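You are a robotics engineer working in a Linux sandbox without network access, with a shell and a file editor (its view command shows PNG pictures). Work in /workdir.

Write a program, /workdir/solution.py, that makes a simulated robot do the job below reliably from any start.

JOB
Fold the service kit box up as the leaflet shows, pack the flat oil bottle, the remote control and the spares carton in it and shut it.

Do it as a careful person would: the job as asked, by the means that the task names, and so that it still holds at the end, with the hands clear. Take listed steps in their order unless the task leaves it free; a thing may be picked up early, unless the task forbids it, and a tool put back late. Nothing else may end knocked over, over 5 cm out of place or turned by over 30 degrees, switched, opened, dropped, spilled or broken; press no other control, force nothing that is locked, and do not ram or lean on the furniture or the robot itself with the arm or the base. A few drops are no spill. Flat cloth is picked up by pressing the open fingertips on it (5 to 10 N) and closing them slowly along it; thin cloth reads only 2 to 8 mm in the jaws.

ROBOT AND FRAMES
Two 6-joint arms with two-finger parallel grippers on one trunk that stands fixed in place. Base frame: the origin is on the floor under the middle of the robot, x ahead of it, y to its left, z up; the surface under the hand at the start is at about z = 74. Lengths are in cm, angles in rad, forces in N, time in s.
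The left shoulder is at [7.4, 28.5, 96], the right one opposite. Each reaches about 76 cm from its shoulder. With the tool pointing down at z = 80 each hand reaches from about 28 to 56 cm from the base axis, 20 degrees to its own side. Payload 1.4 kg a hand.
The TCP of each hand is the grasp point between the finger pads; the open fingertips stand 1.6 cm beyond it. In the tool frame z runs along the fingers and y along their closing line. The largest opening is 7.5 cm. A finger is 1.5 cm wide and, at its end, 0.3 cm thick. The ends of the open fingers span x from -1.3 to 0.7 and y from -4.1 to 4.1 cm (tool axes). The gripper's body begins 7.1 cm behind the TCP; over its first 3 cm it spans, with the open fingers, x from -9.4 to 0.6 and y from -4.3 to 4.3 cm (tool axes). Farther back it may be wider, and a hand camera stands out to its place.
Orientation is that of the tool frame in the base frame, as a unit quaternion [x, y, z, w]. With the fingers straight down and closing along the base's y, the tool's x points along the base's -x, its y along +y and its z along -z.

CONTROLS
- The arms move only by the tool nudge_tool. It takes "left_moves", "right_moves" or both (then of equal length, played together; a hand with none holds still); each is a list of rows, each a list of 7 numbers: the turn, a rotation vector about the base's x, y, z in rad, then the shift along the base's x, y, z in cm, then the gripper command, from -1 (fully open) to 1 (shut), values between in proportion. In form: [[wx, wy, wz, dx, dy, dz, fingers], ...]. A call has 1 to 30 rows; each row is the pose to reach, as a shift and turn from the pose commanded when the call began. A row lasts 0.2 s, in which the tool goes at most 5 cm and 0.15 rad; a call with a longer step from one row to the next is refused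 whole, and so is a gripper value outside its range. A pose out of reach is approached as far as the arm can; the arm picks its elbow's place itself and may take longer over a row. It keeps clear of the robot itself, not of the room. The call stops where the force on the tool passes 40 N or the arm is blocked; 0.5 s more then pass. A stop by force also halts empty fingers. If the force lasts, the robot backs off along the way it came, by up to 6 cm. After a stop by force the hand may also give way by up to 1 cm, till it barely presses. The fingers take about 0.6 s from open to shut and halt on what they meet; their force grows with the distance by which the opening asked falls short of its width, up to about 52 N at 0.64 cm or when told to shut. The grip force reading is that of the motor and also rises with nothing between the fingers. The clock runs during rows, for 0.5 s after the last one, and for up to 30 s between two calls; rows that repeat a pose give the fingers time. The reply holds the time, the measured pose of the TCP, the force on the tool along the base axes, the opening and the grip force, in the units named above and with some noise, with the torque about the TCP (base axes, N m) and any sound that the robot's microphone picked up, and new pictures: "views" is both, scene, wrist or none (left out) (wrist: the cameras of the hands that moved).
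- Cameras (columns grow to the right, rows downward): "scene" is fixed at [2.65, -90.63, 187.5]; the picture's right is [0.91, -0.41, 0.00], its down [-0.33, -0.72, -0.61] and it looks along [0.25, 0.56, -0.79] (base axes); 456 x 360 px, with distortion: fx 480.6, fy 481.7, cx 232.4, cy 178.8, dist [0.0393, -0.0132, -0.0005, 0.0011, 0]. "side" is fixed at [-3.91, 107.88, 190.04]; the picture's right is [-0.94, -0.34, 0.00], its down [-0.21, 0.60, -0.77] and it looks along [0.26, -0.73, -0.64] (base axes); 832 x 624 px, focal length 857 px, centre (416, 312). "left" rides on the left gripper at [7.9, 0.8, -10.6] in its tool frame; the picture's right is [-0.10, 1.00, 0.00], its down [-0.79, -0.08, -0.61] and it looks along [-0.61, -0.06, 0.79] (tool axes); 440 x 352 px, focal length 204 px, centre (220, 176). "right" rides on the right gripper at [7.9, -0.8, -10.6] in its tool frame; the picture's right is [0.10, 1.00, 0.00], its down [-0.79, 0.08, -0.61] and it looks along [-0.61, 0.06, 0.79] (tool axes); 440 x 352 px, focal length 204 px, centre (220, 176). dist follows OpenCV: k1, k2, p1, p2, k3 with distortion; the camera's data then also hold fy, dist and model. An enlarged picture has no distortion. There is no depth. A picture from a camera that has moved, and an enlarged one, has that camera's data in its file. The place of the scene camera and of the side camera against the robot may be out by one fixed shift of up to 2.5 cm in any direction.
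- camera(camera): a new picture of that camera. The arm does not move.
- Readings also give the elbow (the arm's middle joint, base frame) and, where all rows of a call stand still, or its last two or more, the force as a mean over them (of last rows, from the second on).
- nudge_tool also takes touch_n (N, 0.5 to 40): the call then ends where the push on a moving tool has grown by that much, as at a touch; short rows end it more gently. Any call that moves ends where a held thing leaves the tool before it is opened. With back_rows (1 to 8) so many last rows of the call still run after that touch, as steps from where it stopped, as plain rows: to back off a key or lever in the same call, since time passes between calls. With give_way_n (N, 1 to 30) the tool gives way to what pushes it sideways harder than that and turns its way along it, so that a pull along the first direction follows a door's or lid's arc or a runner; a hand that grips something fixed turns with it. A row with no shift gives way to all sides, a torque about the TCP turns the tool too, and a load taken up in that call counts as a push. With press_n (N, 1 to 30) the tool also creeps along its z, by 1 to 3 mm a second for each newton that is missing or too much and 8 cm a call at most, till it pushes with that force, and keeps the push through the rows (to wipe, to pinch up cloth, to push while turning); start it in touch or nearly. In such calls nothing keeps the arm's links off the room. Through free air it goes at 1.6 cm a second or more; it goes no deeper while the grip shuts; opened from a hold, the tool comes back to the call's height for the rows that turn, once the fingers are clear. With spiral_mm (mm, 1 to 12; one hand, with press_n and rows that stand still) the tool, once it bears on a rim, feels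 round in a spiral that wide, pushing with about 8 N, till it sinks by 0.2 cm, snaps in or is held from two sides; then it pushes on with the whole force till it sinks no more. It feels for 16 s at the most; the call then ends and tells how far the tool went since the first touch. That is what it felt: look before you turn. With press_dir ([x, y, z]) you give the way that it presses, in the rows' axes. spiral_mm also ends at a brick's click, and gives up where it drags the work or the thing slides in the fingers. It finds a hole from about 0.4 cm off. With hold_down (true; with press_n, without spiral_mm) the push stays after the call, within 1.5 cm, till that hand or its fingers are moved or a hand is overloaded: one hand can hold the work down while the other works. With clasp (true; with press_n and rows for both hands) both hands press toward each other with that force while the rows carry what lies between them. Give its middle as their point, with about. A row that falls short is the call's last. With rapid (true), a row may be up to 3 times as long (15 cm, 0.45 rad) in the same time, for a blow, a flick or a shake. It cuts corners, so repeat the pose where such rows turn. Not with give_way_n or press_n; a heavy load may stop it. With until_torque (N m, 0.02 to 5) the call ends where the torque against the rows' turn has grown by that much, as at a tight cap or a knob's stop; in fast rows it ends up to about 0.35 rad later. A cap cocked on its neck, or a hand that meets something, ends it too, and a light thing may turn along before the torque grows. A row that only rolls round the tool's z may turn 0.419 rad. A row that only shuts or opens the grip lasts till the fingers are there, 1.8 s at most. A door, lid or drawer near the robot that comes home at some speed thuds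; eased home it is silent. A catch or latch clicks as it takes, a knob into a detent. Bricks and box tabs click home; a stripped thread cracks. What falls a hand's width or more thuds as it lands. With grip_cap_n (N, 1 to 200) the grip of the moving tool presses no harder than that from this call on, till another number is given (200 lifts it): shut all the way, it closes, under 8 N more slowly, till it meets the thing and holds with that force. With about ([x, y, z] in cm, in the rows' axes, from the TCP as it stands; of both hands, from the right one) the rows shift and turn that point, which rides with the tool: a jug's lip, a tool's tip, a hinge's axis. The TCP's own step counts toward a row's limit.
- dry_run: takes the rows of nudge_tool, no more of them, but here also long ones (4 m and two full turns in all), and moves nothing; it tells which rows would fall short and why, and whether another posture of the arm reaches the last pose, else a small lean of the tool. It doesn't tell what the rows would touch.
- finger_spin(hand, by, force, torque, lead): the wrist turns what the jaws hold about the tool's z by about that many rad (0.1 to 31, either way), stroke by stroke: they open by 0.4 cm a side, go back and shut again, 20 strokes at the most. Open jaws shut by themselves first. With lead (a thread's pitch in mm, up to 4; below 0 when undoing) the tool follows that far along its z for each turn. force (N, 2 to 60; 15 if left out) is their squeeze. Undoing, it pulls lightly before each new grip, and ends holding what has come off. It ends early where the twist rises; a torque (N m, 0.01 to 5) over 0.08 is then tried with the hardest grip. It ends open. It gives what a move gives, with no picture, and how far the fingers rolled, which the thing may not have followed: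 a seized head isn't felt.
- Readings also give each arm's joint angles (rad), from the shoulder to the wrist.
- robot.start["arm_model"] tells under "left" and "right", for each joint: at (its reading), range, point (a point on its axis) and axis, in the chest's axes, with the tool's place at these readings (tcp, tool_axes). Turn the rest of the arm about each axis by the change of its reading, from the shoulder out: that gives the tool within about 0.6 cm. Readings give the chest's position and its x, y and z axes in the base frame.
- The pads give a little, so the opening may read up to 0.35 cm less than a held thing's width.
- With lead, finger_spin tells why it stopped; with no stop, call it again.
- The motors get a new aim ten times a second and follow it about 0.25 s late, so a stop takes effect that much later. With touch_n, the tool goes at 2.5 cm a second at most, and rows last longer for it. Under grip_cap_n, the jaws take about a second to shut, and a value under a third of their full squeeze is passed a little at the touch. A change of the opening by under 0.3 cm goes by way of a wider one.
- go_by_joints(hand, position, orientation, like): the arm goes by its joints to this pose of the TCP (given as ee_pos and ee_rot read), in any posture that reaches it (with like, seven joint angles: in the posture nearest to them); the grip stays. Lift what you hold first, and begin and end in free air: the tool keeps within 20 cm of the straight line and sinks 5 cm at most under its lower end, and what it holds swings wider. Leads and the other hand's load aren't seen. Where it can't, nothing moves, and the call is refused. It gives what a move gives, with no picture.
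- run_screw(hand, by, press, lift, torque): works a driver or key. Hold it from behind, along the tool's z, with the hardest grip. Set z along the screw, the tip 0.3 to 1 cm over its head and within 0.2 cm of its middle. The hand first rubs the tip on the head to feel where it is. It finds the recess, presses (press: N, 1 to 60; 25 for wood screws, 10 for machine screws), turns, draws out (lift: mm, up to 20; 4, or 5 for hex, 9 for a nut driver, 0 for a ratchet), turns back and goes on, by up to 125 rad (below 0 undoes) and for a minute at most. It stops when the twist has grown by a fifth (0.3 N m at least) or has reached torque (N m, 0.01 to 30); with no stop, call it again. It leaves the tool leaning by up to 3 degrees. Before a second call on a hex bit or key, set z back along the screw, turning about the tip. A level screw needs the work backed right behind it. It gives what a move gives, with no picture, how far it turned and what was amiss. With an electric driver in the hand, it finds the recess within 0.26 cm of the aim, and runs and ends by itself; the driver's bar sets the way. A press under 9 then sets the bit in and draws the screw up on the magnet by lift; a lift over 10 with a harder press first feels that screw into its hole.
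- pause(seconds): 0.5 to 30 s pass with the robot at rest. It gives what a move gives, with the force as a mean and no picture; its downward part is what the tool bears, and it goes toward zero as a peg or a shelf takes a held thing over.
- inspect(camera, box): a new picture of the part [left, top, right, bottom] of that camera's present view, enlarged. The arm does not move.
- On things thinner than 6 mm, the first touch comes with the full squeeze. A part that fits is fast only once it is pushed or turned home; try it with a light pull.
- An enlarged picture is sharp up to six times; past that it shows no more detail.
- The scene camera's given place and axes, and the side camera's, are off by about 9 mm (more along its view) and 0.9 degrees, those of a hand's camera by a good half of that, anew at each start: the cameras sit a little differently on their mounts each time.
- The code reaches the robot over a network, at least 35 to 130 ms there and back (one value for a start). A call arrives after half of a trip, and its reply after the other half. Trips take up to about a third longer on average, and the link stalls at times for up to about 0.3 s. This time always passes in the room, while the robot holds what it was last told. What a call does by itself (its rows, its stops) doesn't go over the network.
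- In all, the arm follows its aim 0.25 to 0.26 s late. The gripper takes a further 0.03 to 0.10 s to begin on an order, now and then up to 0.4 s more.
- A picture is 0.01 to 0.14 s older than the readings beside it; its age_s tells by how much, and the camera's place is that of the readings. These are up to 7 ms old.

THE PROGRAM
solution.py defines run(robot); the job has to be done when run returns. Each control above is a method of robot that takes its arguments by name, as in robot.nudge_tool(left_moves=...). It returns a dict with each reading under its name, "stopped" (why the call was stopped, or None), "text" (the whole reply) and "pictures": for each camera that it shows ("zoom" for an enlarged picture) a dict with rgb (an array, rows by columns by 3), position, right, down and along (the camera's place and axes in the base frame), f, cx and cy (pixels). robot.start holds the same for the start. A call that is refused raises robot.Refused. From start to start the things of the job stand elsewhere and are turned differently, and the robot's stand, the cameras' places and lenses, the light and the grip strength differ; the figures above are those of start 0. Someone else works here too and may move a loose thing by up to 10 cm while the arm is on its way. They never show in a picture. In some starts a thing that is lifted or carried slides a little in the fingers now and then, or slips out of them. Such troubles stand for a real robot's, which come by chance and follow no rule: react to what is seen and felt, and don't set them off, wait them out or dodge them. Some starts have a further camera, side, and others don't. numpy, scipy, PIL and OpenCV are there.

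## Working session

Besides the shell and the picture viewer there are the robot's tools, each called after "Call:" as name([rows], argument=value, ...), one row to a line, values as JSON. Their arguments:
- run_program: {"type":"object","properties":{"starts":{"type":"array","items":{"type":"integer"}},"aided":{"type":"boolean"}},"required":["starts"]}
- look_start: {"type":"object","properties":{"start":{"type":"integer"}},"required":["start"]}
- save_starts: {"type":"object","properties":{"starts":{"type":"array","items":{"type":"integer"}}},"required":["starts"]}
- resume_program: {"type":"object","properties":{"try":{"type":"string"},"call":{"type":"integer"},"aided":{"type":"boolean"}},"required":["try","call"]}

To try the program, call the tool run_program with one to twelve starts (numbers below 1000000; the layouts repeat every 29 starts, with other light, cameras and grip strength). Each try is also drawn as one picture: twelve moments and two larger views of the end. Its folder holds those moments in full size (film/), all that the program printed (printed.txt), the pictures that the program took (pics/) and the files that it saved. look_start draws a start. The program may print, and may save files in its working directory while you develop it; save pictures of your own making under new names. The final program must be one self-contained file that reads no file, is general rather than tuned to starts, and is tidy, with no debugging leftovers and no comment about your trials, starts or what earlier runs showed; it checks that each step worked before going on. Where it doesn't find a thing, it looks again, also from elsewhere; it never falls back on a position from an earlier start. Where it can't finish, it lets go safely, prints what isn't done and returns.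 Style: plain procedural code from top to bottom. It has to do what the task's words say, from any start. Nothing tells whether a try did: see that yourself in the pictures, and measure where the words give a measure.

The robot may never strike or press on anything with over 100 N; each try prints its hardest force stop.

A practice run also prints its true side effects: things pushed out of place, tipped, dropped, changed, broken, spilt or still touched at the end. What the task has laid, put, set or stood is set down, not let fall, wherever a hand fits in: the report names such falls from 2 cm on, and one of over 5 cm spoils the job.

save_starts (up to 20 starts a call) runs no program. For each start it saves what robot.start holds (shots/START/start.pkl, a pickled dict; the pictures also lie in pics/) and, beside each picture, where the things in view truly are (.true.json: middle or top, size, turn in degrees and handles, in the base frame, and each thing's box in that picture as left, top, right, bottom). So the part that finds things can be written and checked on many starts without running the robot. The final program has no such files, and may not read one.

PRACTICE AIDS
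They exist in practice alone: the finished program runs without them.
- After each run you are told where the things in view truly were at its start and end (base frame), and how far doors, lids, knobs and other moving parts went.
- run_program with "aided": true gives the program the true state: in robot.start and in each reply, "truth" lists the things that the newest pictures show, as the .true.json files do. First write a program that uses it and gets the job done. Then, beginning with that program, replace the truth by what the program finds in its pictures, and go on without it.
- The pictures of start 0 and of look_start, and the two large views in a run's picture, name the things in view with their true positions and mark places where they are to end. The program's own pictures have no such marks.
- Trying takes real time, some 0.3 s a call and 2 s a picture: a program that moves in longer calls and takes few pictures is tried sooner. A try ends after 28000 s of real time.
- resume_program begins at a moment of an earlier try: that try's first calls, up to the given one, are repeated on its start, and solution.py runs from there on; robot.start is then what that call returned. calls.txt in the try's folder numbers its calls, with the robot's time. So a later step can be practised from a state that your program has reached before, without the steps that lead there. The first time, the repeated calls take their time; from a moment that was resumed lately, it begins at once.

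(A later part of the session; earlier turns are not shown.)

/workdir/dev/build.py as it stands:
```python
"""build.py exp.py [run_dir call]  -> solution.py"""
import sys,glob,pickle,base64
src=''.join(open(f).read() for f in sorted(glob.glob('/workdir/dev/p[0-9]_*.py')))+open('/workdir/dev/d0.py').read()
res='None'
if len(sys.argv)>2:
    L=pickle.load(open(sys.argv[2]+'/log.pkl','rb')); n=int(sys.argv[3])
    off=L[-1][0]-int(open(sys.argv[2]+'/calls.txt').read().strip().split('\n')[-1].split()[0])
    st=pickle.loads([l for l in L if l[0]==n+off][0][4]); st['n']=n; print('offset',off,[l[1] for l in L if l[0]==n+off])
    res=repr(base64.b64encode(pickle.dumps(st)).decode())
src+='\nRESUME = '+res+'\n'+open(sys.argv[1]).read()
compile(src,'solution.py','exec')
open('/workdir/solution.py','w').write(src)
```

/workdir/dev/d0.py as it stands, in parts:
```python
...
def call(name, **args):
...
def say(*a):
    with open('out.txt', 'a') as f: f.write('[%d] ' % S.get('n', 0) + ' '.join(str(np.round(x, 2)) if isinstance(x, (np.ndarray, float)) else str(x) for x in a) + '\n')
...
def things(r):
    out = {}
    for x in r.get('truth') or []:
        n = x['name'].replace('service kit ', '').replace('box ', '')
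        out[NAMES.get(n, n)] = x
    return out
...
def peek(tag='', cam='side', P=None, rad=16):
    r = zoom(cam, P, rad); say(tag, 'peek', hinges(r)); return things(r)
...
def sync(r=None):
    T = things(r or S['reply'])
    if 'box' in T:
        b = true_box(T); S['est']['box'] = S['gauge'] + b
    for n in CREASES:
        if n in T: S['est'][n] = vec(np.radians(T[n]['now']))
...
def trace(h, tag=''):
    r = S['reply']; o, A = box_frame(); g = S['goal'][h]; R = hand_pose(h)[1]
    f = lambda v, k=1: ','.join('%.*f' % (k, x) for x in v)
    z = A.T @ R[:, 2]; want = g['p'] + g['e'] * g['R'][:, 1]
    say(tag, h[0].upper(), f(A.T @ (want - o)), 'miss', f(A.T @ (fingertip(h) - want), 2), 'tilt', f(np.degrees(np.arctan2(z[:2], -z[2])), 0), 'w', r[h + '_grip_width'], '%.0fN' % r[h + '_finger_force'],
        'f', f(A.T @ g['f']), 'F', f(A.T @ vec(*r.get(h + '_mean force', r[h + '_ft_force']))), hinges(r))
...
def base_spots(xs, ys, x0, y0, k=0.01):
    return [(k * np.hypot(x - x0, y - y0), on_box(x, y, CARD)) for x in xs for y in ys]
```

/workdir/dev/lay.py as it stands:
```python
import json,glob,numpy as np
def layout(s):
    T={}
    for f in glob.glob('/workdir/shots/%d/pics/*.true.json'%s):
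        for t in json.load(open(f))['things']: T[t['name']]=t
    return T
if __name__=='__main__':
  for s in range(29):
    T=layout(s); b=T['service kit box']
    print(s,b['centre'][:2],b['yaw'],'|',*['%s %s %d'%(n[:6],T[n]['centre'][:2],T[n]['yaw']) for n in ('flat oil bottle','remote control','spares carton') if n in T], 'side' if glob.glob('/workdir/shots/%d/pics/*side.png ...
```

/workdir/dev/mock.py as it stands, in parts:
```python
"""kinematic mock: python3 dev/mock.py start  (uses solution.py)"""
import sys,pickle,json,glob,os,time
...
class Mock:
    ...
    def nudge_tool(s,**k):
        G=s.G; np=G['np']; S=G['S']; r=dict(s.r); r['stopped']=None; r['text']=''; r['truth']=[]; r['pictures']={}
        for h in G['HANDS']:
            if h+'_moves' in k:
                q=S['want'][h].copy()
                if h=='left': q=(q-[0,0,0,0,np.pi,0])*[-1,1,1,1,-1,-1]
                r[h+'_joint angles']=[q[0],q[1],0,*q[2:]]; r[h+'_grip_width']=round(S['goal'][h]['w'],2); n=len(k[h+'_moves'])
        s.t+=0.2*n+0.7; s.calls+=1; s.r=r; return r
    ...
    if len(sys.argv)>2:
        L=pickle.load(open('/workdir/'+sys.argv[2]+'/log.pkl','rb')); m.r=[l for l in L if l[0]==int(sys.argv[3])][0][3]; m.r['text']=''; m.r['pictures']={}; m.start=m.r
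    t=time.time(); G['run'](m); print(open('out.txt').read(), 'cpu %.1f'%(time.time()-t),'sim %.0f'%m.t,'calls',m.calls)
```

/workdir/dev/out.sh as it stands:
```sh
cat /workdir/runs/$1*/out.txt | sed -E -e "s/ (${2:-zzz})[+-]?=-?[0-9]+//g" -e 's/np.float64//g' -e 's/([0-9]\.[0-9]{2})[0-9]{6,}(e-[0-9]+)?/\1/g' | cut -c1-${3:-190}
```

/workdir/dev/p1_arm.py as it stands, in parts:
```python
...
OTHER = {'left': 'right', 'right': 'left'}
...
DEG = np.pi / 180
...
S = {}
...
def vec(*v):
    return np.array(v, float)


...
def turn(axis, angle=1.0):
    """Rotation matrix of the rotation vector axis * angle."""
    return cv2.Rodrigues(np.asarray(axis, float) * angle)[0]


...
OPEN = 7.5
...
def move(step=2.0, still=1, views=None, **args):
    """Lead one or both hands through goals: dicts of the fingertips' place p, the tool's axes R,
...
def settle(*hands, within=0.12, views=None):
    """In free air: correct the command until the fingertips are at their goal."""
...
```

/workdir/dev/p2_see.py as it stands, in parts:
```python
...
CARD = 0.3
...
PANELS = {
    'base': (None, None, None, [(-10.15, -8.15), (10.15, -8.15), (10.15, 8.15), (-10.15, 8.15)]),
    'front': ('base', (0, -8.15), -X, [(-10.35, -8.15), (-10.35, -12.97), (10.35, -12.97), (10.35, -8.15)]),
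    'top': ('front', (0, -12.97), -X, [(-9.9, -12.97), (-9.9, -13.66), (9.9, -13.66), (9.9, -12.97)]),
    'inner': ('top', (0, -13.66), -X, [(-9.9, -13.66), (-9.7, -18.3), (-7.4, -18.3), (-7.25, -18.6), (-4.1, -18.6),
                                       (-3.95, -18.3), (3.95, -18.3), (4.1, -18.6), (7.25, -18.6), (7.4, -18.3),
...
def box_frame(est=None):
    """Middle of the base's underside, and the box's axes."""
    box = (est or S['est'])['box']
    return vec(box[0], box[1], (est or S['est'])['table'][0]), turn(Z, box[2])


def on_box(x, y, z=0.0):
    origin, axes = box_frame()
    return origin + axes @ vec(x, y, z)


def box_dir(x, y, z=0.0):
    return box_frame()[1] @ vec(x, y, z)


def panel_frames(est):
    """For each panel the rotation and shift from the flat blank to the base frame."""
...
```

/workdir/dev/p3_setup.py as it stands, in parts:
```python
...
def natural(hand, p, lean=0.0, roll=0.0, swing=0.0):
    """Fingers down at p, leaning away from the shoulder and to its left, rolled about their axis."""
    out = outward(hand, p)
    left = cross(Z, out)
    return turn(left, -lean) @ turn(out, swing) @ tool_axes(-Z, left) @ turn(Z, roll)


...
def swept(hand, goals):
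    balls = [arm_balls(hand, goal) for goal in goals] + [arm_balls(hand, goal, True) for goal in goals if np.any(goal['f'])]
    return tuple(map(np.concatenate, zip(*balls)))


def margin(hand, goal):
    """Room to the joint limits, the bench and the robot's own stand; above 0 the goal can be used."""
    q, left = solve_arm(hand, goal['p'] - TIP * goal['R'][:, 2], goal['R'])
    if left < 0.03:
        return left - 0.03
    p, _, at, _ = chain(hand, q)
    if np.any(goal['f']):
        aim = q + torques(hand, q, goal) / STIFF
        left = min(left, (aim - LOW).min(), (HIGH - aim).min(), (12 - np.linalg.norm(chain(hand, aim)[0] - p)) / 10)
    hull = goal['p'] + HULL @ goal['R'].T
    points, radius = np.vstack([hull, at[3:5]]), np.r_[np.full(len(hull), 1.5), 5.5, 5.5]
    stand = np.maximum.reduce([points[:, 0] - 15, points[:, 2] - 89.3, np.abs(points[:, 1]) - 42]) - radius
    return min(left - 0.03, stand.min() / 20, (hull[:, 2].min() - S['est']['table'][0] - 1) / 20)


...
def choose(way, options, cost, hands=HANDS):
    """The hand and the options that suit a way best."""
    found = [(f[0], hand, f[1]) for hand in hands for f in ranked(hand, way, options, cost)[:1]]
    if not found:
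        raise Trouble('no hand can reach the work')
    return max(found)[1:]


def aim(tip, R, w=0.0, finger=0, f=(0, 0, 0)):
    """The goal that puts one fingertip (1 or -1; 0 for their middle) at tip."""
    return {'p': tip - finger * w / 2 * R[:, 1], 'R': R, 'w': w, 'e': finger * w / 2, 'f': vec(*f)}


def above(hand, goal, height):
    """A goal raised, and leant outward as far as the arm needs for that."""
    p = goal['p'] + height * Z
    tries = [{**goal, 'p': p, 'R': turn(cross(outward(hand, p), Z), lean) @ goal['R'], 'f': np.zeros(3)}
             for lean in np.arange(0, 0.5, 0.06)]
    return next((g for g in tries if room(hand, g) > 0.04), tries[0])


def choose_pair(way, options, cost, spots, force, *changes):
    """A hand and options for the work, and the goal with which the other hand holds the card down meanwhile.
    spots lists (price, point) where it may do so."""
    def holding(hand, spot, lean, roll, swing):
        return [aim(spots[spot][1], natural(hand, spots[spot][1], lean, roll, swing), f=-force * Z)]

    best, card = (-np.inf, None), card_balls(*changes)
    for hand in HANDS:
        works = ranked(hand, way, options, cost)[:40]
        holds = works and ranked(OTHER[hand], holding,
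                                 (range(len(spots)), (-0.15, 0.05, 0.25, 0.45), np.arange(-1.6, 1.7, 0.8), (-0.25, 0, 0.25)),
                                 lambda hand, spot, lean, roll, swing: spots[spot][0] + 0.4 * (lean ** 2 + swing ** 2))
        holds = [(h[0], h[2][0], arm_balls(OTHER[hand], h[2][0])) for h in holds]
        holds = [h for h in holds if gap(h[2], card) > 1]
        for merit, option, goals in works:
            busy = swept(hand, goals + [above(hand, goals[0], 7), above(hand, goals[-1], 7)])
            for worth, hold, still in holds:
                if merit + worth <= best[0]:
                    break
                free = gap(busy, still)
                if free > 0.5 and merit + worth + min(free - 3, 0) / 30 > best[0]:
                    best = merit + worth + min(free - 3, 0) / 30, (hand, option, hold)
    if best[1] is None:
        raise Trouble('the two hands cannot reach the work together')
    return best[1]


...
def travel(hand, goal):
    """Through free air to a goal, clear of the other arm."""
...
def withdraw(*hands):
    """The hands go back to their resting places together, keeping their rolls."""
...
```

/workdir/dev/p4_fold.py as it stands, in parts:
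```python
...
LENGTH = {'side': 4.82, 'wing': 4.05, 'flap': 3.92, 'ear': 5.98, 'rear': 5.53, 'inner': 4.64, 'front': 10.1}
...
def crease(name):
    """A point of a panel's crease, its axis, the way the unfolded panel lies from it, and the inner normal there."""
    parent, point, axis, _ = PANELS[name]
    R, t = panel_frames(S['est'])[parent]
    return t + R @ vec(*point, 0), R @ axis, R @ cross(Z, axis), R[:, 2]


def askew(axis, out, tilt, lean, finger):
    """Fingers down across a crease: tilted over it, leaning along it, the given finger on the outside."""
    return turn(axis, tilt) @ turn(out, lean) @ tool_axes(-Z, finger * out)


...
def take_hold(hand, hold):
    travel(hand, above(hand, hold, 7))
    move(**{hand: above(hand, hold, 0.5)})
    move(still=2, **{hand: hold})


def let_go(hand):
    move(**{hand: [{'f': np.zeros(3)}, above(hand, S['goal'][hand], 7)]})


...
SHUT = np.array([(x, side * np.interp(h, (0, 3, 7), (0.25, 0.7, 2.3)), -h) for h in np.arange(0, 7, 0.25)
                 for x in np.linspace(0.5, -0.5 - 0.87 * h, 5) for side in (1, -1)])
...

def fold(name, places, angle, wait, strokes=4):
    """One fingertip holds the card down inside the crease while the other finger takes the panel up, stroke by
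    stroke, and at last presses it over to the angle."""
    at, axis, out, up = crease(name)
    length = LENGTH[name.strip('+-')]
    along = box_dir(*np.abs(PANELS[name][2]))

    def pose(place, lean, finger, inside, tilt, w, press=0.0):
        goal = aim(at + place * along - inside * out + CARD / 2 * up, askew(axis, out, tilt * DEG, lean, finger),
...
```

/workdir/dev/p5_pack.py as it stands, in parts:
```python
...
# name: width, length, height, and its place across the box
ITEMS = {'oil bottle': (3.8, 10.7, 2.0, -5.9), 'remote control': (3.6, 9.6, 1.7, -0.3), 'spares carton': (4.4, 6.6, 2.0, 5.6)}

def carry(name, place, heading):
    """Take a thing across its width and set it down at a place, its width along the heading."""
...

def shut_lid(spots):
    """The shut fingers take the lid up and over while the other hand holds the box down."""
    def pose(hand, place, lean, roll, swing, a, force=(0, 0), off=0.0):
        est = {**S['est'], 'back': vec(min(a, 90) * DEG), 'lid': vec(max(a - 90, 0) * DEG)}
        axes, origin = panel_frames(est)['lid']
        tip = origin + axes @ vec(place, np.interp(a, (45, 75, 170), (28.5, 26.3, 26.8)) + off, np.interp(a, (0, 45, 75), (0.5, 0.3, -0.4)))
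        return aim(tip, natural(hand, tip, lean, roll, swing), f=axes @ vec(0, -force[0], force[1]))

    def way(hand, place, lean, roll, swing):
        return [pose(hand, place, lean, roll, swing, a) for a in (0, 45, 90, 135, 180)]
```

```bash
cd /workdir; python3 - <<'E'
s=open('dev/p4_fold.py').read()
s=s[:s.index("def fold(name, places")]
s+='''def stroke(name, places, angle, wait):
    """One fingertip holds the card down inside the crease while the other finger takes the panel up.
    Once the panel stands high enough, the fingers press it over to the angle; then the answer is True."""
    length = LENGTH[name.strip('+-')]
    rests = S['est'][name][0]
    flat = rests < 8 * DEG
    inside = min(6.6 - length * np.cos(rests), 2.2 if flat else 3.3 + max(angle - 155, 0) / 20)
    stop = lambda tilt: 90 + tilt + np.arcsin(min((inside * np.cos(tilt * DEG) - 0.54) / length, 1)) / DEG
    tilts = np.arange(15, 45)
    last = np.interp(angle, [stop(t) for t in tilts], tilts) if rests > 28 * DEG else 38

    def pose(place, lean, finger, tilt, w, press=0.0):
        at, axis, out, up = crease(name)
        tip = at + place * box_dir(*np.abs(PANELS[name][2])) - inside * out + CARD / 2 * up
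        return {**aim(tip, askew(axis, out, tilt * DEG, lean, finger), w + 0.6, -finger, -press * (Z + 0.07 * out)), 'w': w}

    hand, (*option, top) = choose(
        lambda hand, place, lean, finger, top: [pose(place, lean, finger, -3, 6.5, 21), pose(place, lean, finger, top, 4, 21)],
        (places, (0,) if rests < 14 * DEG else np.arange(-0.4, 0.41, 0.1), (1, -1), (last, last - 6, last - 12, last - 18)),
        lambda hand, place, lean, finger, top: 0.01 * abs(place - np.mean(places)) + 0.9 * lean ** 2 - 0.02 * top)
    say('stroke', name, hand, option, top, 'inside', inside, 'rests', rests / DEG)
    withdraw(OTHER[hand])
    width = lambda: S['reply'][hand + '_grip_width'] + 0.1
    w, first = min(inside + length * np.cos(rests) + 0.7, OPEN), -3 if flat else 0
    start = pose(*option, first, w)
    travel(hand, above(hand, start, 6))
    move(**{hand: above(hand, start, 0.7)})
    settle(hand)
    share = 0.7 if flat else 1
    move(step=0.4, **{hand: [start, {'f': pose(*option, first, w, 21)['f'], 'e': share * start['e']}]})
    goal = pose(*option, first, w - 1, 21)
    move(still=6, grip_cap_n=13 if rests < 14 * DEG else 10, **{hand: {**goal, 'w': 0, 'e': share * goal['e']}}, views=V); trace(hand)
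    lap = max(length * np.sin(rests - first * DEG) - inside * np.sin(first * DEG) - 0.3 * flat, 0.1)
    for tilt in np.linspace(first, top, 4)[1:]:
        bend = np.arcsin(min((lap + inside * np.sin(tilt * DEG)) / length, 1))
        w = min(length * np.cos(bend) + inside * np.cos(tilt * DEG) - 0.3, width())
        move(still=2, **{hand: {**pose(*option, tilt, w, 21), 'w': 0}}, views=V); trace(hand)
        if width() < 0.5:
            break
    over = not flat and 0.5 < width() < inside * np.cos(top * DEG) + 0.35 * length
    if over:
        move(step=0.5, still=5, grip_cap_n=24, **{hand: {**pose(*option, top, 1.2, 21), 'w': 0}}, views=V); trace(hand)
        call('pause', seconds=wait)
        move(step=0.7, **{hand: [pose(*option, top, 4.5, 15), pose(*option, 10, 5.5, 5)]})
    else:
        move(step=1, **{hand: pose(*option, tilt, OPEN, 10)})
    move(grip_cap_n=200, **{hand: [{'f': np.zeros(3)}, above(hand, pose(*option, 10, S['goal'][hand]['w']), 7)]}, views=V); trace(hand)
    sync()
    return over


def fold(name, places, angle, wait):
    for _ in range(6):
        if stroke(name, places, angle, wait):
            return
'''
open('dev/p4_fold.py','w').write(s)
s=open('dev/p3_setup.py').read()
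s=s.replace("def choose_pair(way, options, cost, spots, force, *changes):","def choose_pair(way, options, cost, spots, force, *changes, shared=None):")
s=s.replace("""            busy = swept(hand, goals + [""","""            goals = goals[:shared]
            busy = swept(hand, goals + [""")
open('dev/p3_setup.py','w').write(s)
s=open('dev/p5_pack.py').read()
s=s[:s.index("def shut_lid")]
s=s.replace("2.0, -5.9)","2.0, (-5.9, 0))").replace("1.7, -0.3)","1.7, (5.9, 0))").replace("2.0, 5.6)","2.0, (0, 3))")
s+='''def lid_frames(angle):
    """The panels' frames with the lid turned by an angle from lying flat: first the back wall rises, then the lid bends."""
    return panel_frames({**S['est'], 'back': vec(min(angle, 90) * DEG), 'lid': vec(max(angle - 90, 0) * DEG)})


def bear_on(frame, place, R, edge):
    """Where the shut fingers' tips are when they touch a lid panel from outside, over a place on it."""
    axes, origin = frame
    points = SHUT @ R.T @ axes
    lead = points[(place[1] + points[:, 1] > edge[0]) & (place[1] + points[:, 1] < edge[1]), 2].max()
    return origin + axes @ vec(*place, -CARD / 2 - lead), lead


POSTURES = ((-0.15, 0.05, 0.25, 0.45, 0.65), np.arange(-1.8, 1.9, 0.3), (-0.5, -0.25, 0, 0.25, 0.5))


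def raise_back():
    """The fingertips press on the flap's root and take the lid and the back wall up with it."""
    frames = {a: lid_frames(a) for a in (0, 5, 12, 25, 40, 55, 70, 82, 93)}

    def pose(hand, lean, roll, swing, a, off=0.0, force=1):
        R, axes = natural(hand, on_box(0, 20), lean, roll, swing), frames[a]['lid'][0]
        tip, lead = bear_on(frames[a]['flap'], (0, 29.1), R, (28.27, 32.2))
        return {**aim(tip + off * axes[:, 1], R, f=force * axes @ vec(0, -6, min(a / 7, 1.8))), 'lead': lead}

    hand, option, hold = choose_pair(lambda hand, *o: [pose(hand, *o, a) for a in (0, 93, 55)], POSTURES,
                                     lambda hand, lean, roll, swing: 0.15 * (lean ** 2 + swing ** 2) + 0.3 * pose(hand, lean, roll, swing, 0)['lead'],
                                     base_spots((-4, 0, 4), (-3, 0), 0, 0), 18, {'back': 90})
    say('raise', hand, option, 'hold', box_frame()[1].T @ (hold['p'] - on_box(0, 0)), hold['R'][:, 2])
    withdraw()
    take_hold(OTHER[hand], hold)
    start = pose(hand, *option, 0, 1.2, 0)
    travel(hand, above(hand, start, 7))
    move(**{hand: start})
    settle(hand)
    move(step=0.5, **{hand: [pose(hand, *option, 0, 0, 0), pose(hand, *option, 0)]}, views=V); trace(hand)
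    for part in ((5, 12, 25), (40, 55), (70, 82, 93)):
        move(step=1.2, **{hand: [pose(hand, *option, a) for a in part]}, views=V); trace(hand)
    call('pause', seconds=12)
    move(step=1.5, **{hand: [pose(hand, *option, 82, 0, 0.5), pose(hand, *option, 70, 0, 0.3), pose(hand, *option, 55, 0, 0.2),
                             pose(hand, *option, 55, 3, 0)]}, views=V); trace(hand)
    let_go(hand)
    let_go(OTHER[hand])


def shut_lid():
    """The shut fingers take the lid up and over; the other hand holds the box down till the lid nears it."""
    begin = (S['est']['back'][0] + S['est']['lid'][0]) / DEG
    frames = {a: lid_frames(a)['lid'] for a in (60, 75, 90, 105, 118, 130, 140, 150, 158, 164, 170, 175, 180)}
    frames[begin] = panel_frames(S['est'])['lid']

    def pose(hand, lean, roll, swing, a, off=0.0, force=2.0):
        R = natural(hand, on_box(0, 5), lean, roll, swing)
        tip, lead = bear_on(frames[a], (0, 26.2), R, (13, 28.3))
        return {**aim(tip - off * frames[a][0][:, 2], R, f=force * frames[a][0][:, 2]), 'lead': lead}

    hand, option, hold = choose_pair(lambda hand, *o: [pose(hand, *o, a) for a in (begin, 90, 118, 150, 180)], POSTURES,
                                     lambda hand, lean, roll, swing: 0.15 * (lean ** 2 + swing ** 2) + 0.1 * pose(hand, lean, roll, swing, 90)['lead'],
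                                     base_spots((0,), (-4, -2.5), 0, 0), 16, {'back': 90}, {'back': 90, 'lid': 28}, shared=3)
    say('shut', hand, option, 'hold', box_frame()[1].T @ (hold['p'] - on_box(0, 0)), hold['R'][:, 2])
    withdraw()
    take_hold(OTHER[hand], hold)
    start = pose(hand, *option, begin, 1.5, 0)
    travel(hand, above(hand, start, 6))
    move(**{hand: start})
    for part in ((begin, 60, 75), (90, 105, 118)):
        move(step=1.2, **{hand: [pose(hand, *option, a) for a in part if a >= begin]}, views=V); trace(hand)
    back = {**hold, 'p': hold['p'] - 9 * hold['R'][:, 2], 'f': np.zeros(3)}
    move(**{OTHER[hand]: [{'f': np.zeros(3)}, back]}, views=V); trace(hand)
    withdraw(OTHER[hand])
    for a in (130, 140, 150, 158, 164, 170, 175, 180):
        move(step=1, **{hand: pose(hand, *option, a)}, views=V); trace(hand)
    peek()
    for force in (5, 9, 14):
        move(still=2, **{hand: pose(hand, *option, 180, 0, force)}, views=V); trace(hand)
    call('pause', seconds=5)
    move(step=0.5, **{hand: [{'f': np.zeros(3)}, above(hand, S['goal'][hand], 2)]}, views=V); trace(hand)
    move(**{hand: above(hand, S['goal'][hand], 12)}, views=V); trace(hand)
'''
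open('dev/p5_pack.py','w').write(s)
s=open('dev/d0.py').read()
s+='''def sync_items(r=None):
    for n, x in things(r or S['reply']).items():
        for k in ITEMS:
            if n.endswith(k): S.setdefault('items', {})[k] = vec(*x['centre'][:2], np.radians(x['yaw']))
def gauge_items():
    """true item places -> the estimates' frame"""
    tb = S['est']['box'] - S['gauge']
    return {k: np.r_[(turn(Z, S['gauge'][2]) @ vec(*(v[:2] - tb[:2]), 0))[:2] + S['est']['box'][:2], v[2] + S['gauge'][2]] for k, v in S['items'].items()}
'''
open('dev/d0.py','w').write(s)
s=open('dev/mock.py').read()
s=s.replace("n=len(k[h+'_moves'])","n=len(k[h+'_moves']); r[h+'_finger_force']=10; r[h+'_grip_width']=max(r[h+'_grip_width'],1)")
s=s.replace("m.r=[l for l in L if l[0]==int(sys.argv[3])][0][3]","m.r=[l for l in L if l[0]<=int(sys.argv[3]) and 'left_ee_pos' in l[3]][-1][3]")
open('dev/mock.py','w').write(s)
E
cat > dev/e34.py <<'E'
def main(robot):
    sync()
    fold('wing+', (19, 21, 23, 25), 155, 12)
    fold('wing-', (19, 21, 23, 25), 155, 12)
    fold('flap', (-2, 0, 2), 170, 12)
    withdraw(); peek('flap', P=on_box(0, 20)); sync()
    raise_back(); withdraw(); peek(); sync()
E
python3 dev/build.py dev/e34.py runs/043_start7 403; python3 dev/mock.py 7 runs/043_start7 404 | sed -e 's/np.float64//g' | tail -30
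```

```text
offset 1 ['nudge_tool']
[403] stroke wing+ left [21, 0, 1] 20 inside 2.2 rests 0.6
[412] stroke wing+ left [21, 0, 1] 20 inside 2.2 rests 0.6
[421] stroke wing+ left [21, 0, 1] 20 inside 2.2 rests 0.6
[430] stroke wing+ left [21, 0, 1] 20 inside 2.2 rests 0.6
[439] stroke wing+ left [21, 0, 1] 20 inside 2.2 rests 0.6
[448] stroke wing+ left [21, 0, 1] 20 inside 2.2 rests 0.6
[457] stroke wing- left [21, (-1.1102230246251565e-16), -1] 30.18 inside 3.3 rests 71.9
[468] stroke flap left [0, (-1.1102230246251565e-16), 1] 34.28 inside 4.05 rests 97.1
[481] flap peek 
[481] raise left (0.25, (-0.2999999999999998), -0.25) hold [ 0.  -3.   0.3] [ 0.04  0.02 -1.  ]
[496]  peek 
 cpu 5.2 sim 215 calls 88
```

```bash
cd /workdir; sed -i 's/(12 - np.linalg.norm(chain(hand, aim)\[0\] - p)) \/ 10/(15 - np.linalg.norm(chain(hand, aim)[0] - p)) \/ 10/' dev/p3_setup.py; python3 dev/build.py dev/e34.py runs/043_start7 403; python3 dev/mock.py 7 runs/043_start7 404 | sed -e 's/np.float64//g' | tail -7
```

```text
offset 1 ['nudge_tool']
[448] stroke wing+ left [21, 0, 1] 38 inside 2.2 rests 0.6
[457] stroke wing- left [21, (-1.1102230246251565e-16), -1] 30.18 inside 3.3 rests 71.9
[468] stroke flap left [0, (-1.1102230246251565e-16), 1] 34.28 inside 4.05 rests 97.1
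[481] flap peek 
[481] raise left (0.25, (-0.2999999999999998), -0.25) hold [ 0.  -3.   0.3] [ 0.04  0.02 -1.  ]
[496]  peek 
 cpu 4.4 sim 219 calls 88
```

Call:
resume_program(try="043_start7", call=403, aided=true)

```text
start 7: the program ran to its end; ended at 1084 s after 74 calls; force stops 0; side effects: none; picture: runs/046_start7/film.png
truly, at the start (base frame, cm): service kit box middle [41.3, -7.9, 74.1], turned -10.0 degrees; flat oil bottle middle [42.3, -39.9, 75.0], turned 101.0 degrees; service kit box inside top [41.3, -7.7, 74.3], turned -10.0 degrees; remote control middle [30.0, -34.9, 74.8], turned -107.0 degrees; spares carton middle [30.3, 27.5, 75.0], turned -177.0 degrees; service kit box left back ear middle [30.9, 4.7, 74.1], turned to 0.0 degrees (shut 90.0, open 0.0); service kit box inner wall middle [38.4, -23.6, 74.1], turned to -0.0 degrees (shut 90.0, open 0.0); service kit box wall top middle [38.9, -21.0, 74.1], turned to -0.0 degrees (shut 90.0, open 0.0); service kit box front wall middle [39.4, -18.3, 74.1], turned to -0.0 degrees (shut 90.0, open 0.0); service kit box left side middle [28.9, -5.6, 74.1], turned to 0.0 degrees (shut 90.0, open 0.0); service kit box left front ear middle [27.0, -16.2, 74.1], turned to -0.0 degrees (shut 90.0, open 0.0); service kit box left lid wing middle [33.7, 14.8, 74.1], turned to 0.0 degrees (shut 90.0, open 0.0); service kit box back wall middle [43.2, 2.5, 74.1], turned to -0.0 degrees (shut 90.0, open 0.0); service kit box right front ear middle [51.7, -20.7, 74.1], turned to -0.0 degrees (shut 90.0, open 0.0); service kit box lid middle [45.0, 12.4, 74.1], turned to 0.0 degrees (shut 90.0, open 0.0); service kit box right side middle [53.7, -10.1, 74.1], turned to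 0.0 degrees (shut 90.0, open 0.0)
truly, at the end (base frame, cm): service kit box middle [39.0, -8.5, 74.1], turned 1.0 degrees; flat oil bottle middle [42.3, -39.9, 75.0], turned 101.0 degrees; service kit box inside top [39.0, -8.3, 74.3], turned 1.0 degrees; remote control middle [30.0, -34.9, 74.8], turned -107.0 degrees; spares carton middle [29.1, 28.0, 75.0], turned 167.0 degrees; service kit box lid flap middle [38.3, 19.3, 76.1], turned to 102.6 degrees (shut 90.0, open 0.0); service kit box left front ear middle [31.9, -16.5, 76.6], turned to 89.6 degrees (shut 90.0, open 0.0); service kit box wall top middle [39.2, -16.3, 79.0], turned to 79.9 degrees (shut 90.0, open 0.0); service kit box left lid wing middle [28.9, 12.2, 76.0], turned to 93.4 degrees (shut 90.0, open 0.0); service kit box front wall middle [39.2, -16.7, 76.6], turned to 89.5 degrees (shut 90.0, open 0.0); service kit box inner wall middle [39.2, -15.9, 76.7], turned to 99.1 degrees (shut 90.0, open 0.0); red lead middle [31.0, 46.7, 74.3]; service kit box lid middle [38.5, 12.1, 74.2], turned to -0.1 degrees (shut 90.0, open 0.0); service kit box left side middle [28.8, -8.7, 76.6], turned to 89.8 degrees (shut 90.0, open 0.0); service kit box right lid wing middle [49.9, 12.7, 74.9], turned to 23.1 degrees (shut 90.0, open 0.0); red plug middle [28.6, 57.3, 74.6], turned 0.0 degrees
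truly, parts that move: service kit box left back ear turns from 90 (shut) to 0 (open) degrees: 0 at the start, 0 to 75.7 on the way, 75.4 at the end; service kit box inner wall turns from 90 (shut) to 0 (open) degrees: -0 at the start, -0 to 99.2 on the way, 99.1 at the end; service kit box wall top turns from 90 (shut) to 0 (open) degrees: -0 at the start, -0 to 79.9 on the way, 79.9 at the end; service kit box front wall turns from 90 (shut) to 0 (open) degrees: -0 at the start, -0 to 89.5 on the way, 89.5 at the end; service kit box left side turns from 90 (shut) to 0 (open) degrees: 0 at the start, 0 to 90.1 on the way, 89.8 at the end; service kit box left front ear turns from 90 (shut) to 0 (open) degrees: -0 at the start, -0 to 89.6 on the way, 89.6 at the end; service kit box left lid wing turns from 90 (shut) to 0 (open) degrees: 0 at the start, 0 to 156.1 on the way, 93.4 at the end; service kit box back wall turns from 90 (shut) to 0 (open) degrees: -0 at the start, -0.2 to 0.1 on the way, 0.1 at the end
```

```bash
cd /workdir; sh dev/out.sh 046 'front|top|inner|side|ear|rear'
```

```text
[403] stroke wing+ left [21, 0, 1] 38 inside 2.2 rests 0.6
[410]  L 8.5,21.0,0.2 miss 0.22,-0.43,-0.41 tilt -2,-1 w 5.24 14N f -1.5,0.0,-21.0 F 2.3,-0.5,18.1 flap=97 wing+=1 wing-=72 box [40.7, -7.9, 74.2] -1.0 t0
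[411]  L 7.5,21.0,0.3 miss 0.31,-0.47,-0.44 tilt 11,-2 w 5.16 9N f -1.5,0.0,-21.0 F 4.0,-0.9,18.6 flap=97 wing+=19 wing-=72
[412]  L 7.5,21.0,0.3 miss 0.37,-0.51,-0.63 tilt 24,-2 w 4.04 0N f -1.5,0.0,-21.0 F 5.3,-0.2,15.3 flap=97 wing+=20 wing-=72 box [40.5, -8.0, 74.2] -1.0 t0
[413] STOP stopped in row 5 (left hand): the arm was blocked (hand on something outside); the commanded pose is now the m
[413]  L 7.3,20.6,-0.9 miss 0.00,0.00,0.00 tilt 37,-2 w 0.0 0N f 0.0,0.0,0.0 F 5.2,-0.5,14.0 flap=97 wing+=13 wing-=72
[415]  L 7.5,21.0,7.3 miss -0.87,0.18,-0.57 tilt 8,-0 w 7.44 0N f 0.0,0.0,0.0 F -1.8,2.0,0.1 flap=97 wing+=13 wing-=72 box [40.1, -8.1, 74.2] 0.0 t0
[415] stroke wing+ left [21, 0, 1] 38 inside 2.65 rests 12.8
[422]  L 7.0,21.0,0.3 miss -0.16,-0.38,-0.44 tilt -1,-1 w 6.08 12N f -1.5,0.0,-21.0 F 2.4,-0.2,18.8 flap=97 wing+=13 wing-=72
[423]  L 7.0,21.0,0.3 miss -0.17,-0.48,-0.34 tilt 12,-1 w 5.86 8N f -1.5,0.0,-21.0 F 3.5,-0.5,19.3 flap=97 wing+=33 wing-=72
[424]  L 7.0,21.0,0.3 miss -0.11,-0.54,-0.47 tilt 25,-2 w 4.82 6N f -1.5,0.0,-21.0 F 3.9,-0.1,16.9 flap=97 wing+=49 wing-=72 box [40.0, -8.1, 74.2] 0.0 t0
[425] STOP stopped in row 5 (left hand): the arm was blocked; the commanded pose is now the measured one
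[425]  L 7.7,20.7,-0.2 miss 0.00,0.00,0.00 tilt 39,-2 w 3.3 0N f 0.0,0.0,0.0 F 6.8,-0.6,13.9 flap=97 wing+=24 wing-=72 box [39.4, -8.3, 74.2] 0.0 t0
[426] STOP stopped in row 11 (left hand): the arm was blocked; the commanded pose is now the measured one
[426]  L 7.4,20.6,-0.3 miss 0.00,0.00,0.00 tilt 38,-3 w 0.0 42N f 0.0,0.0,0.0 F 5.9,0.1,17.5 flap=97 wing+=24 wing-=72 box [39.3, -8.3, 74.2] 1.0 t0
[429]  L 7.0,21.0,7.3 miss -0.77,0.22,-0.84 tilt 7,0 w 5.48 0N f 0.0,0.0,0.0 F 1.8,-1.1,-1.2 flap=97 wing+=23 wing-=72 box [39.0, -8.5, 74.2] 1.0 t0
[429] stroke wing- left [21, (-1.11), -1] 30.18 inside 3.3 rests 71.7
[436]  L -6.4,21.0,0.3 miss 0.27,-0.39,-0.21 tilt -0,-0 w 3.16 10N f 1.5,-0.0,-21.0 F -1.5,-0.9,21.7 flap=97 wing+=23 wing-=92
[437]  L -6.4,21.0,0.3 miss -0.26,-0.17,-0.31 tilt -11,0 w 2.98 6N f 1.5,-0.0,-21.0 F -2.2,-0.2,20.8 flap=97 wing+=23 wing-=107
[438]  L -6.4,21.0,0.3 miss -0.05,-0.11,-0.45 tilt -21,-0 w 2.38 5N f 1.5,-0.0,-21.0 F -1.8,0.2,19.7 flap=97 wing+=23 wing-=133
[439]  L -6.4,21.0,0.3 miss 0.16,-0.02,-0.72 tilt -30,1 w 1.28 12N f 1.5,-0.0,-21.0 F -1.6,0.6,17.6 flap=97 wing+=23 wing-=156
[440]  L -6.4,21.0,0.3 miss -0.47,0.02,-0.45 tilt -32,1 w 1.2 21N f 1.5,-0.0,-21.0 F -2.3,0.3,19.1 flap=97 wing+=23 wing-=156
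[443]  L -6.4,21.0,7.3 miss -0.36,0.10,-0.21 tilt -10,-0 w 5.52 0N f 0.0,0.0,0.0 F -0.6,0.6,-1.3 flap=97 wing+=23 wing-=93
[443] stroke flap left [0, (-1.11), 1] 34.28 inside 4.05 rests 96.9
[450]  L -0.0,24.2,0.3 miss -0.44,0.23,-0.47 tilt -0,-1 w 3.82 8N f -0.0,-1.5,-21.0 F -0.8,4.5,24.7 flap=98 wing+=23 wing-=93
[451]  L -0.0,24.2,0.3 miss -0.35,-0.61,-0.53 tilt 0,10 w 2.56 3N f -0.0,-1.5,-21.0 F -0.5,1.3,24.1 flap=160 wing+=23 wing-=93
[452]  L -0.0,24.2,0.3 miss -0.49,-0.79,-0.71 tilt 0,21 w 1.26 6N f -0.0,-1.5,-21.0 F -0.4,0.5,22.8 flap=168 wing+=23 wing-=93
[453]  L -0.0,24.2,0.3 miss -0.53,-0.48,-0.64 tilt 1,33 w 0.72 8N f -0.0,-1.5,-21.0 F -1.0,0.6,23.4 flap=170 wing+=23 wing-=93 box [39.0, -8.5, 74.1] 1.0 t0
[454]  L -0.0,24.2,0.3 miss -0.51,-0.40,-0.60 tilt 1,33 w 0.66 20N f -0.0,-1.5,-21.0 F -0.9,1.4,23.9 flap=170 wing+=23 wing-=93 box [39.0, -8.5, 74.2] 1.0 t0
[457]  L -0.0,24.2,7.3 miss -0.71,0.30,-0.82 tilt 0,9 w 5.46 0N f 0.0,0.0,0.0 F -0.1,-0.1,-1.5 flap=103 wing+=23 wing-=93
[459] flap peek flap=103 wing+=23 wing-=93
[459] raise left (0.25, (-0.59), -0.25) hold [0.  0.  0.3] [ 0.06  0.34 -0.94]
[468]  L -0.0,28.5,1.0 miss -0.26,-1.23,-0.15 tilt 5,-22 w 0.0 45N f -0.0,-6.0,0.0 F 0.2,2.9,-0.2 flap=137 wing-=93 box [39.0, -8.5, 74.1] 1.0 t0
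[469]  L 0.0,26.1,9.5 miss -0.33,-2.64,0.35 tilt 6,-26 w 0.0 45N f -0.0,-6.2,-0.9 F -0.6,0.9,-0.6 flap=103
[470]  L -0.0,19.0,17.1 miss -0.79,-1.98,-0.61 tilt 5,-24 w 0.0 46N f 0.0,-4.9,-3.9 F -0.5,0.5,0.0 wing-=93
[471]  L -0.0,6.5,20.3 miss -1.28,0.17,-2.40 tilt 4,-18 w 0.0 45N f 0.0,-1.5,-6.1 F -1.7,2.3,-0.9 wing-=93
[473]  L -0.0,20.7,19.6 miss -0.78,-0.16,-0.36 tilt 6,-21 w 0.0 45N f 0.0,0.0,0.0 F 0.7,-0.5,-1.0 flap=103 wing-=93
[477]  peek flap=103 wing+=23 wing-=93
```

```bash
cd /workdir; sed -i 's/(15 - np.linalg.norm(chain(hand, aim)\[0\] - p)) \/ 10/(12 - np.linalg.norm(chain(hand, aim)[0] - p)) \/ 10/' dev/p3_setup.py; python3 - <<'E'
s=open('dev/p4_fold.py').read()
s=s.replace("2.2 if flat else 3.3 + max(angle - 155, 0) / 20)","2.2 if flat else 3.6 + max(angle - 155, 0) / 30)")
s=s.replace("""    tilts = np.arange(15, 45)
    last = np.interp(angle, [stop(t) for t in tilts], tilts) if rests > 28 * DEG else 38
""","""    tilts = np.arange(15, 31)
    last = 22 if flat else np.interp(angle, [stop(t) for t in tilts], tilts)
""")
s=s.replace("(last, last - 6, last - 12, last - 18))","(last, last - 4, last - 8))")
s=s.replace("grip_cap_n=13 if rests < 14 * DEG else 10,","grip_cap_n=13,")
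s=s.replace("""    over = not flat and 0.5 < width() < inside * np.cos(top * DEG) + 0.35 * length
""","""    over = rests > 20 * DEG and 0.5 < width() < inside * np.cos(top * DEG) + 0.2 * length
""")
s=s.replace("""def fold(name, places, angle, wait):
    for _ in range(6):
        if stroke(name, places, angle, wait):
            return
""","""def fold(name, places, angle, least):
    for _ in range(8):
        if S['est'][name][0] > least * DEG:
            return
        stroke(name, places, angle, 12)
""")
open('dev/p4_fold.py','w').write(s)
s=open('dev/p5_pack.py').read()
a=s.index("def raise_back"); b=s.index("def shut_lid")
s=s[:a]+'''def raise_back():
    """One hand takes the flap and lifts the lid and the back wall by it."""
    frames = {a: lid_frames(a)['flap'] for a in (0, 8, 16, 24, 32, 40, 48)}
    bent = S['est']['flap'][0] / DEG - 90

    def pose(hand, place, lean, finger, lag, a, w=0.0, force=0.0):
        axes, origin = frames[a]
        R = askew(box_dir(1, 0), box_dir(0, 1), (bent + a * lag) * DEG, lean, finger)
        return aim(origin + axes @ vec(place, 29.2, 0), R, w, f=force * turn(box_dir(1, 0), a * DEG) @ Z)

    hand, option, hold = choose_pair(lambda hand, *o: [pose(hand, *o, a) for a in (0, 48, 24)],
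                                     ((-4, 0, 4), np.arange(-0.6, 0.61, 0.15), (1, -1), (1, 0.85, 0.7)),
                                     lambda hand, place, lean, finger, lag: 0.005 * abs(place) + 0.3 * lean ** 2 - 0.3 * lag,
                                     base_spots((-4, 0, 4), (-3, 0), 0, 0), 16)
    say('raise', hand, option, 'hold', box_frame()[1].T @ (hold['p'] - on_box(0, 0)), hold['R'][:, 2])
    withdraw()
    take_hold(OTHER[hand], hold)
    start = pose(hand, *option, 0, 4)
    travel(hand, above(hand, start, 7))
    move(**{hand: start})
    move(still=5, grip_cap_n=25, **{hand: {'w': 0}}, views=V); trace(hand)
    for part in ((8, 16, 24), (32, 40, 48)):
        move(step=1.2, **{hand: [pose(hand, *option, a, 0, 1.5) for a in part]}, views=V); trace(hand)
    call('pause', seconds=8)
    move(step=1.2, **{hand: [pose(hand, *option, a) for a in (40, 32, 24)]}, views=V); trace(hand)
    move(still=2, grip_cap_n=200, **{hand: {'w': 3}})
    away = S['goal'][hand]['p'] - 4.5 * S['goal'][hand]['R'][:, 2]
    move(**{hand: [{'p': away}, {'p': away + 4 * Z}]}, views=V); trace(hand)
    let_go(OTHER[hand])


'''+s[b:]
s=s.replace("for a in (60, 75, 90, 105, 118, 130,","for a in (30, 45, 60, 75, 90, 105, 118, 130,")
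s=s.replace("for part in ((begin, 60, 75), (90, 105, 118)):","for part in ((begin, 30), (45, 60, 75), (90, 105, 118)):")
s=s.replace("f=force * frames[a][0][:, 2]), 'lead': lead}","f=force * frames[a][0] @ vec(0, -np.interp(a, (30, 60), (1.5, 0)), 1)), 'lead': lead}")
s=s.replace("tip, lead = bear_on(frames[a], (0, 26.2), R, (13, 28.3))","tip, lead = bear_on(frames[a], (0, np.interp(a, (20, 60), (27.4, 26.2))), R, (13, 28.3))")
open('dev/p5_pack.py','w').write(s)
E
cat > dev/e35.py <<'E'
def main(robot):
    sync()
    fold('wing+', (19, 21, 23, 25), 156, 88)
    withdraw(); peek('wing', P=on_box(0, 20)); sync()
    raise_back(); withdraw(); peek(); sync()
    S['items'] = {'oil bottle': vec(42.3, -39.9, 101 * DEG), 'remote control': vec(30.0, -34.9, -107 * DEG), 'spares carton': vec(29.1, 28.0, 167 * DEG)}
    S['items'] = gauge_items()
    for name in ITEMS:
        carry(name, on_box(*ITEMS[name][3], CARD), S['est']['box'][2])
    withdraw(); peek(); sync()
E
python3 dev/build.py dev/e35.py runs/046_start7 457; python3 dev/mock.py 7 runs/046_start7 457 | sed -e 's/np.float64//g' | tail -9
```

```text
offset 0 ['nudge_tool']
[534] stroke wing+ left [21, (0.19999999999999984), 1] 30.0 inside 2.87 rests 23.1
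[547] wing peek 
[547] raise left (0, (-0.6), 1, 0.85) hold [0.  0.  0.3] [ 0.06  0.34 -0.94]
[562]  peek 
[562] carry oil bottle right (1, -1, (1.1102230246251565e-16), 0)
[572] carry remote control right (-1, -1, (1.1102230246251565e-16), 0)
[582] carry spares carton left (1, 1, (-0.1499999999999999), 0)
[595]  peek 
 cpu 6.5 sim 368 calls 126
```

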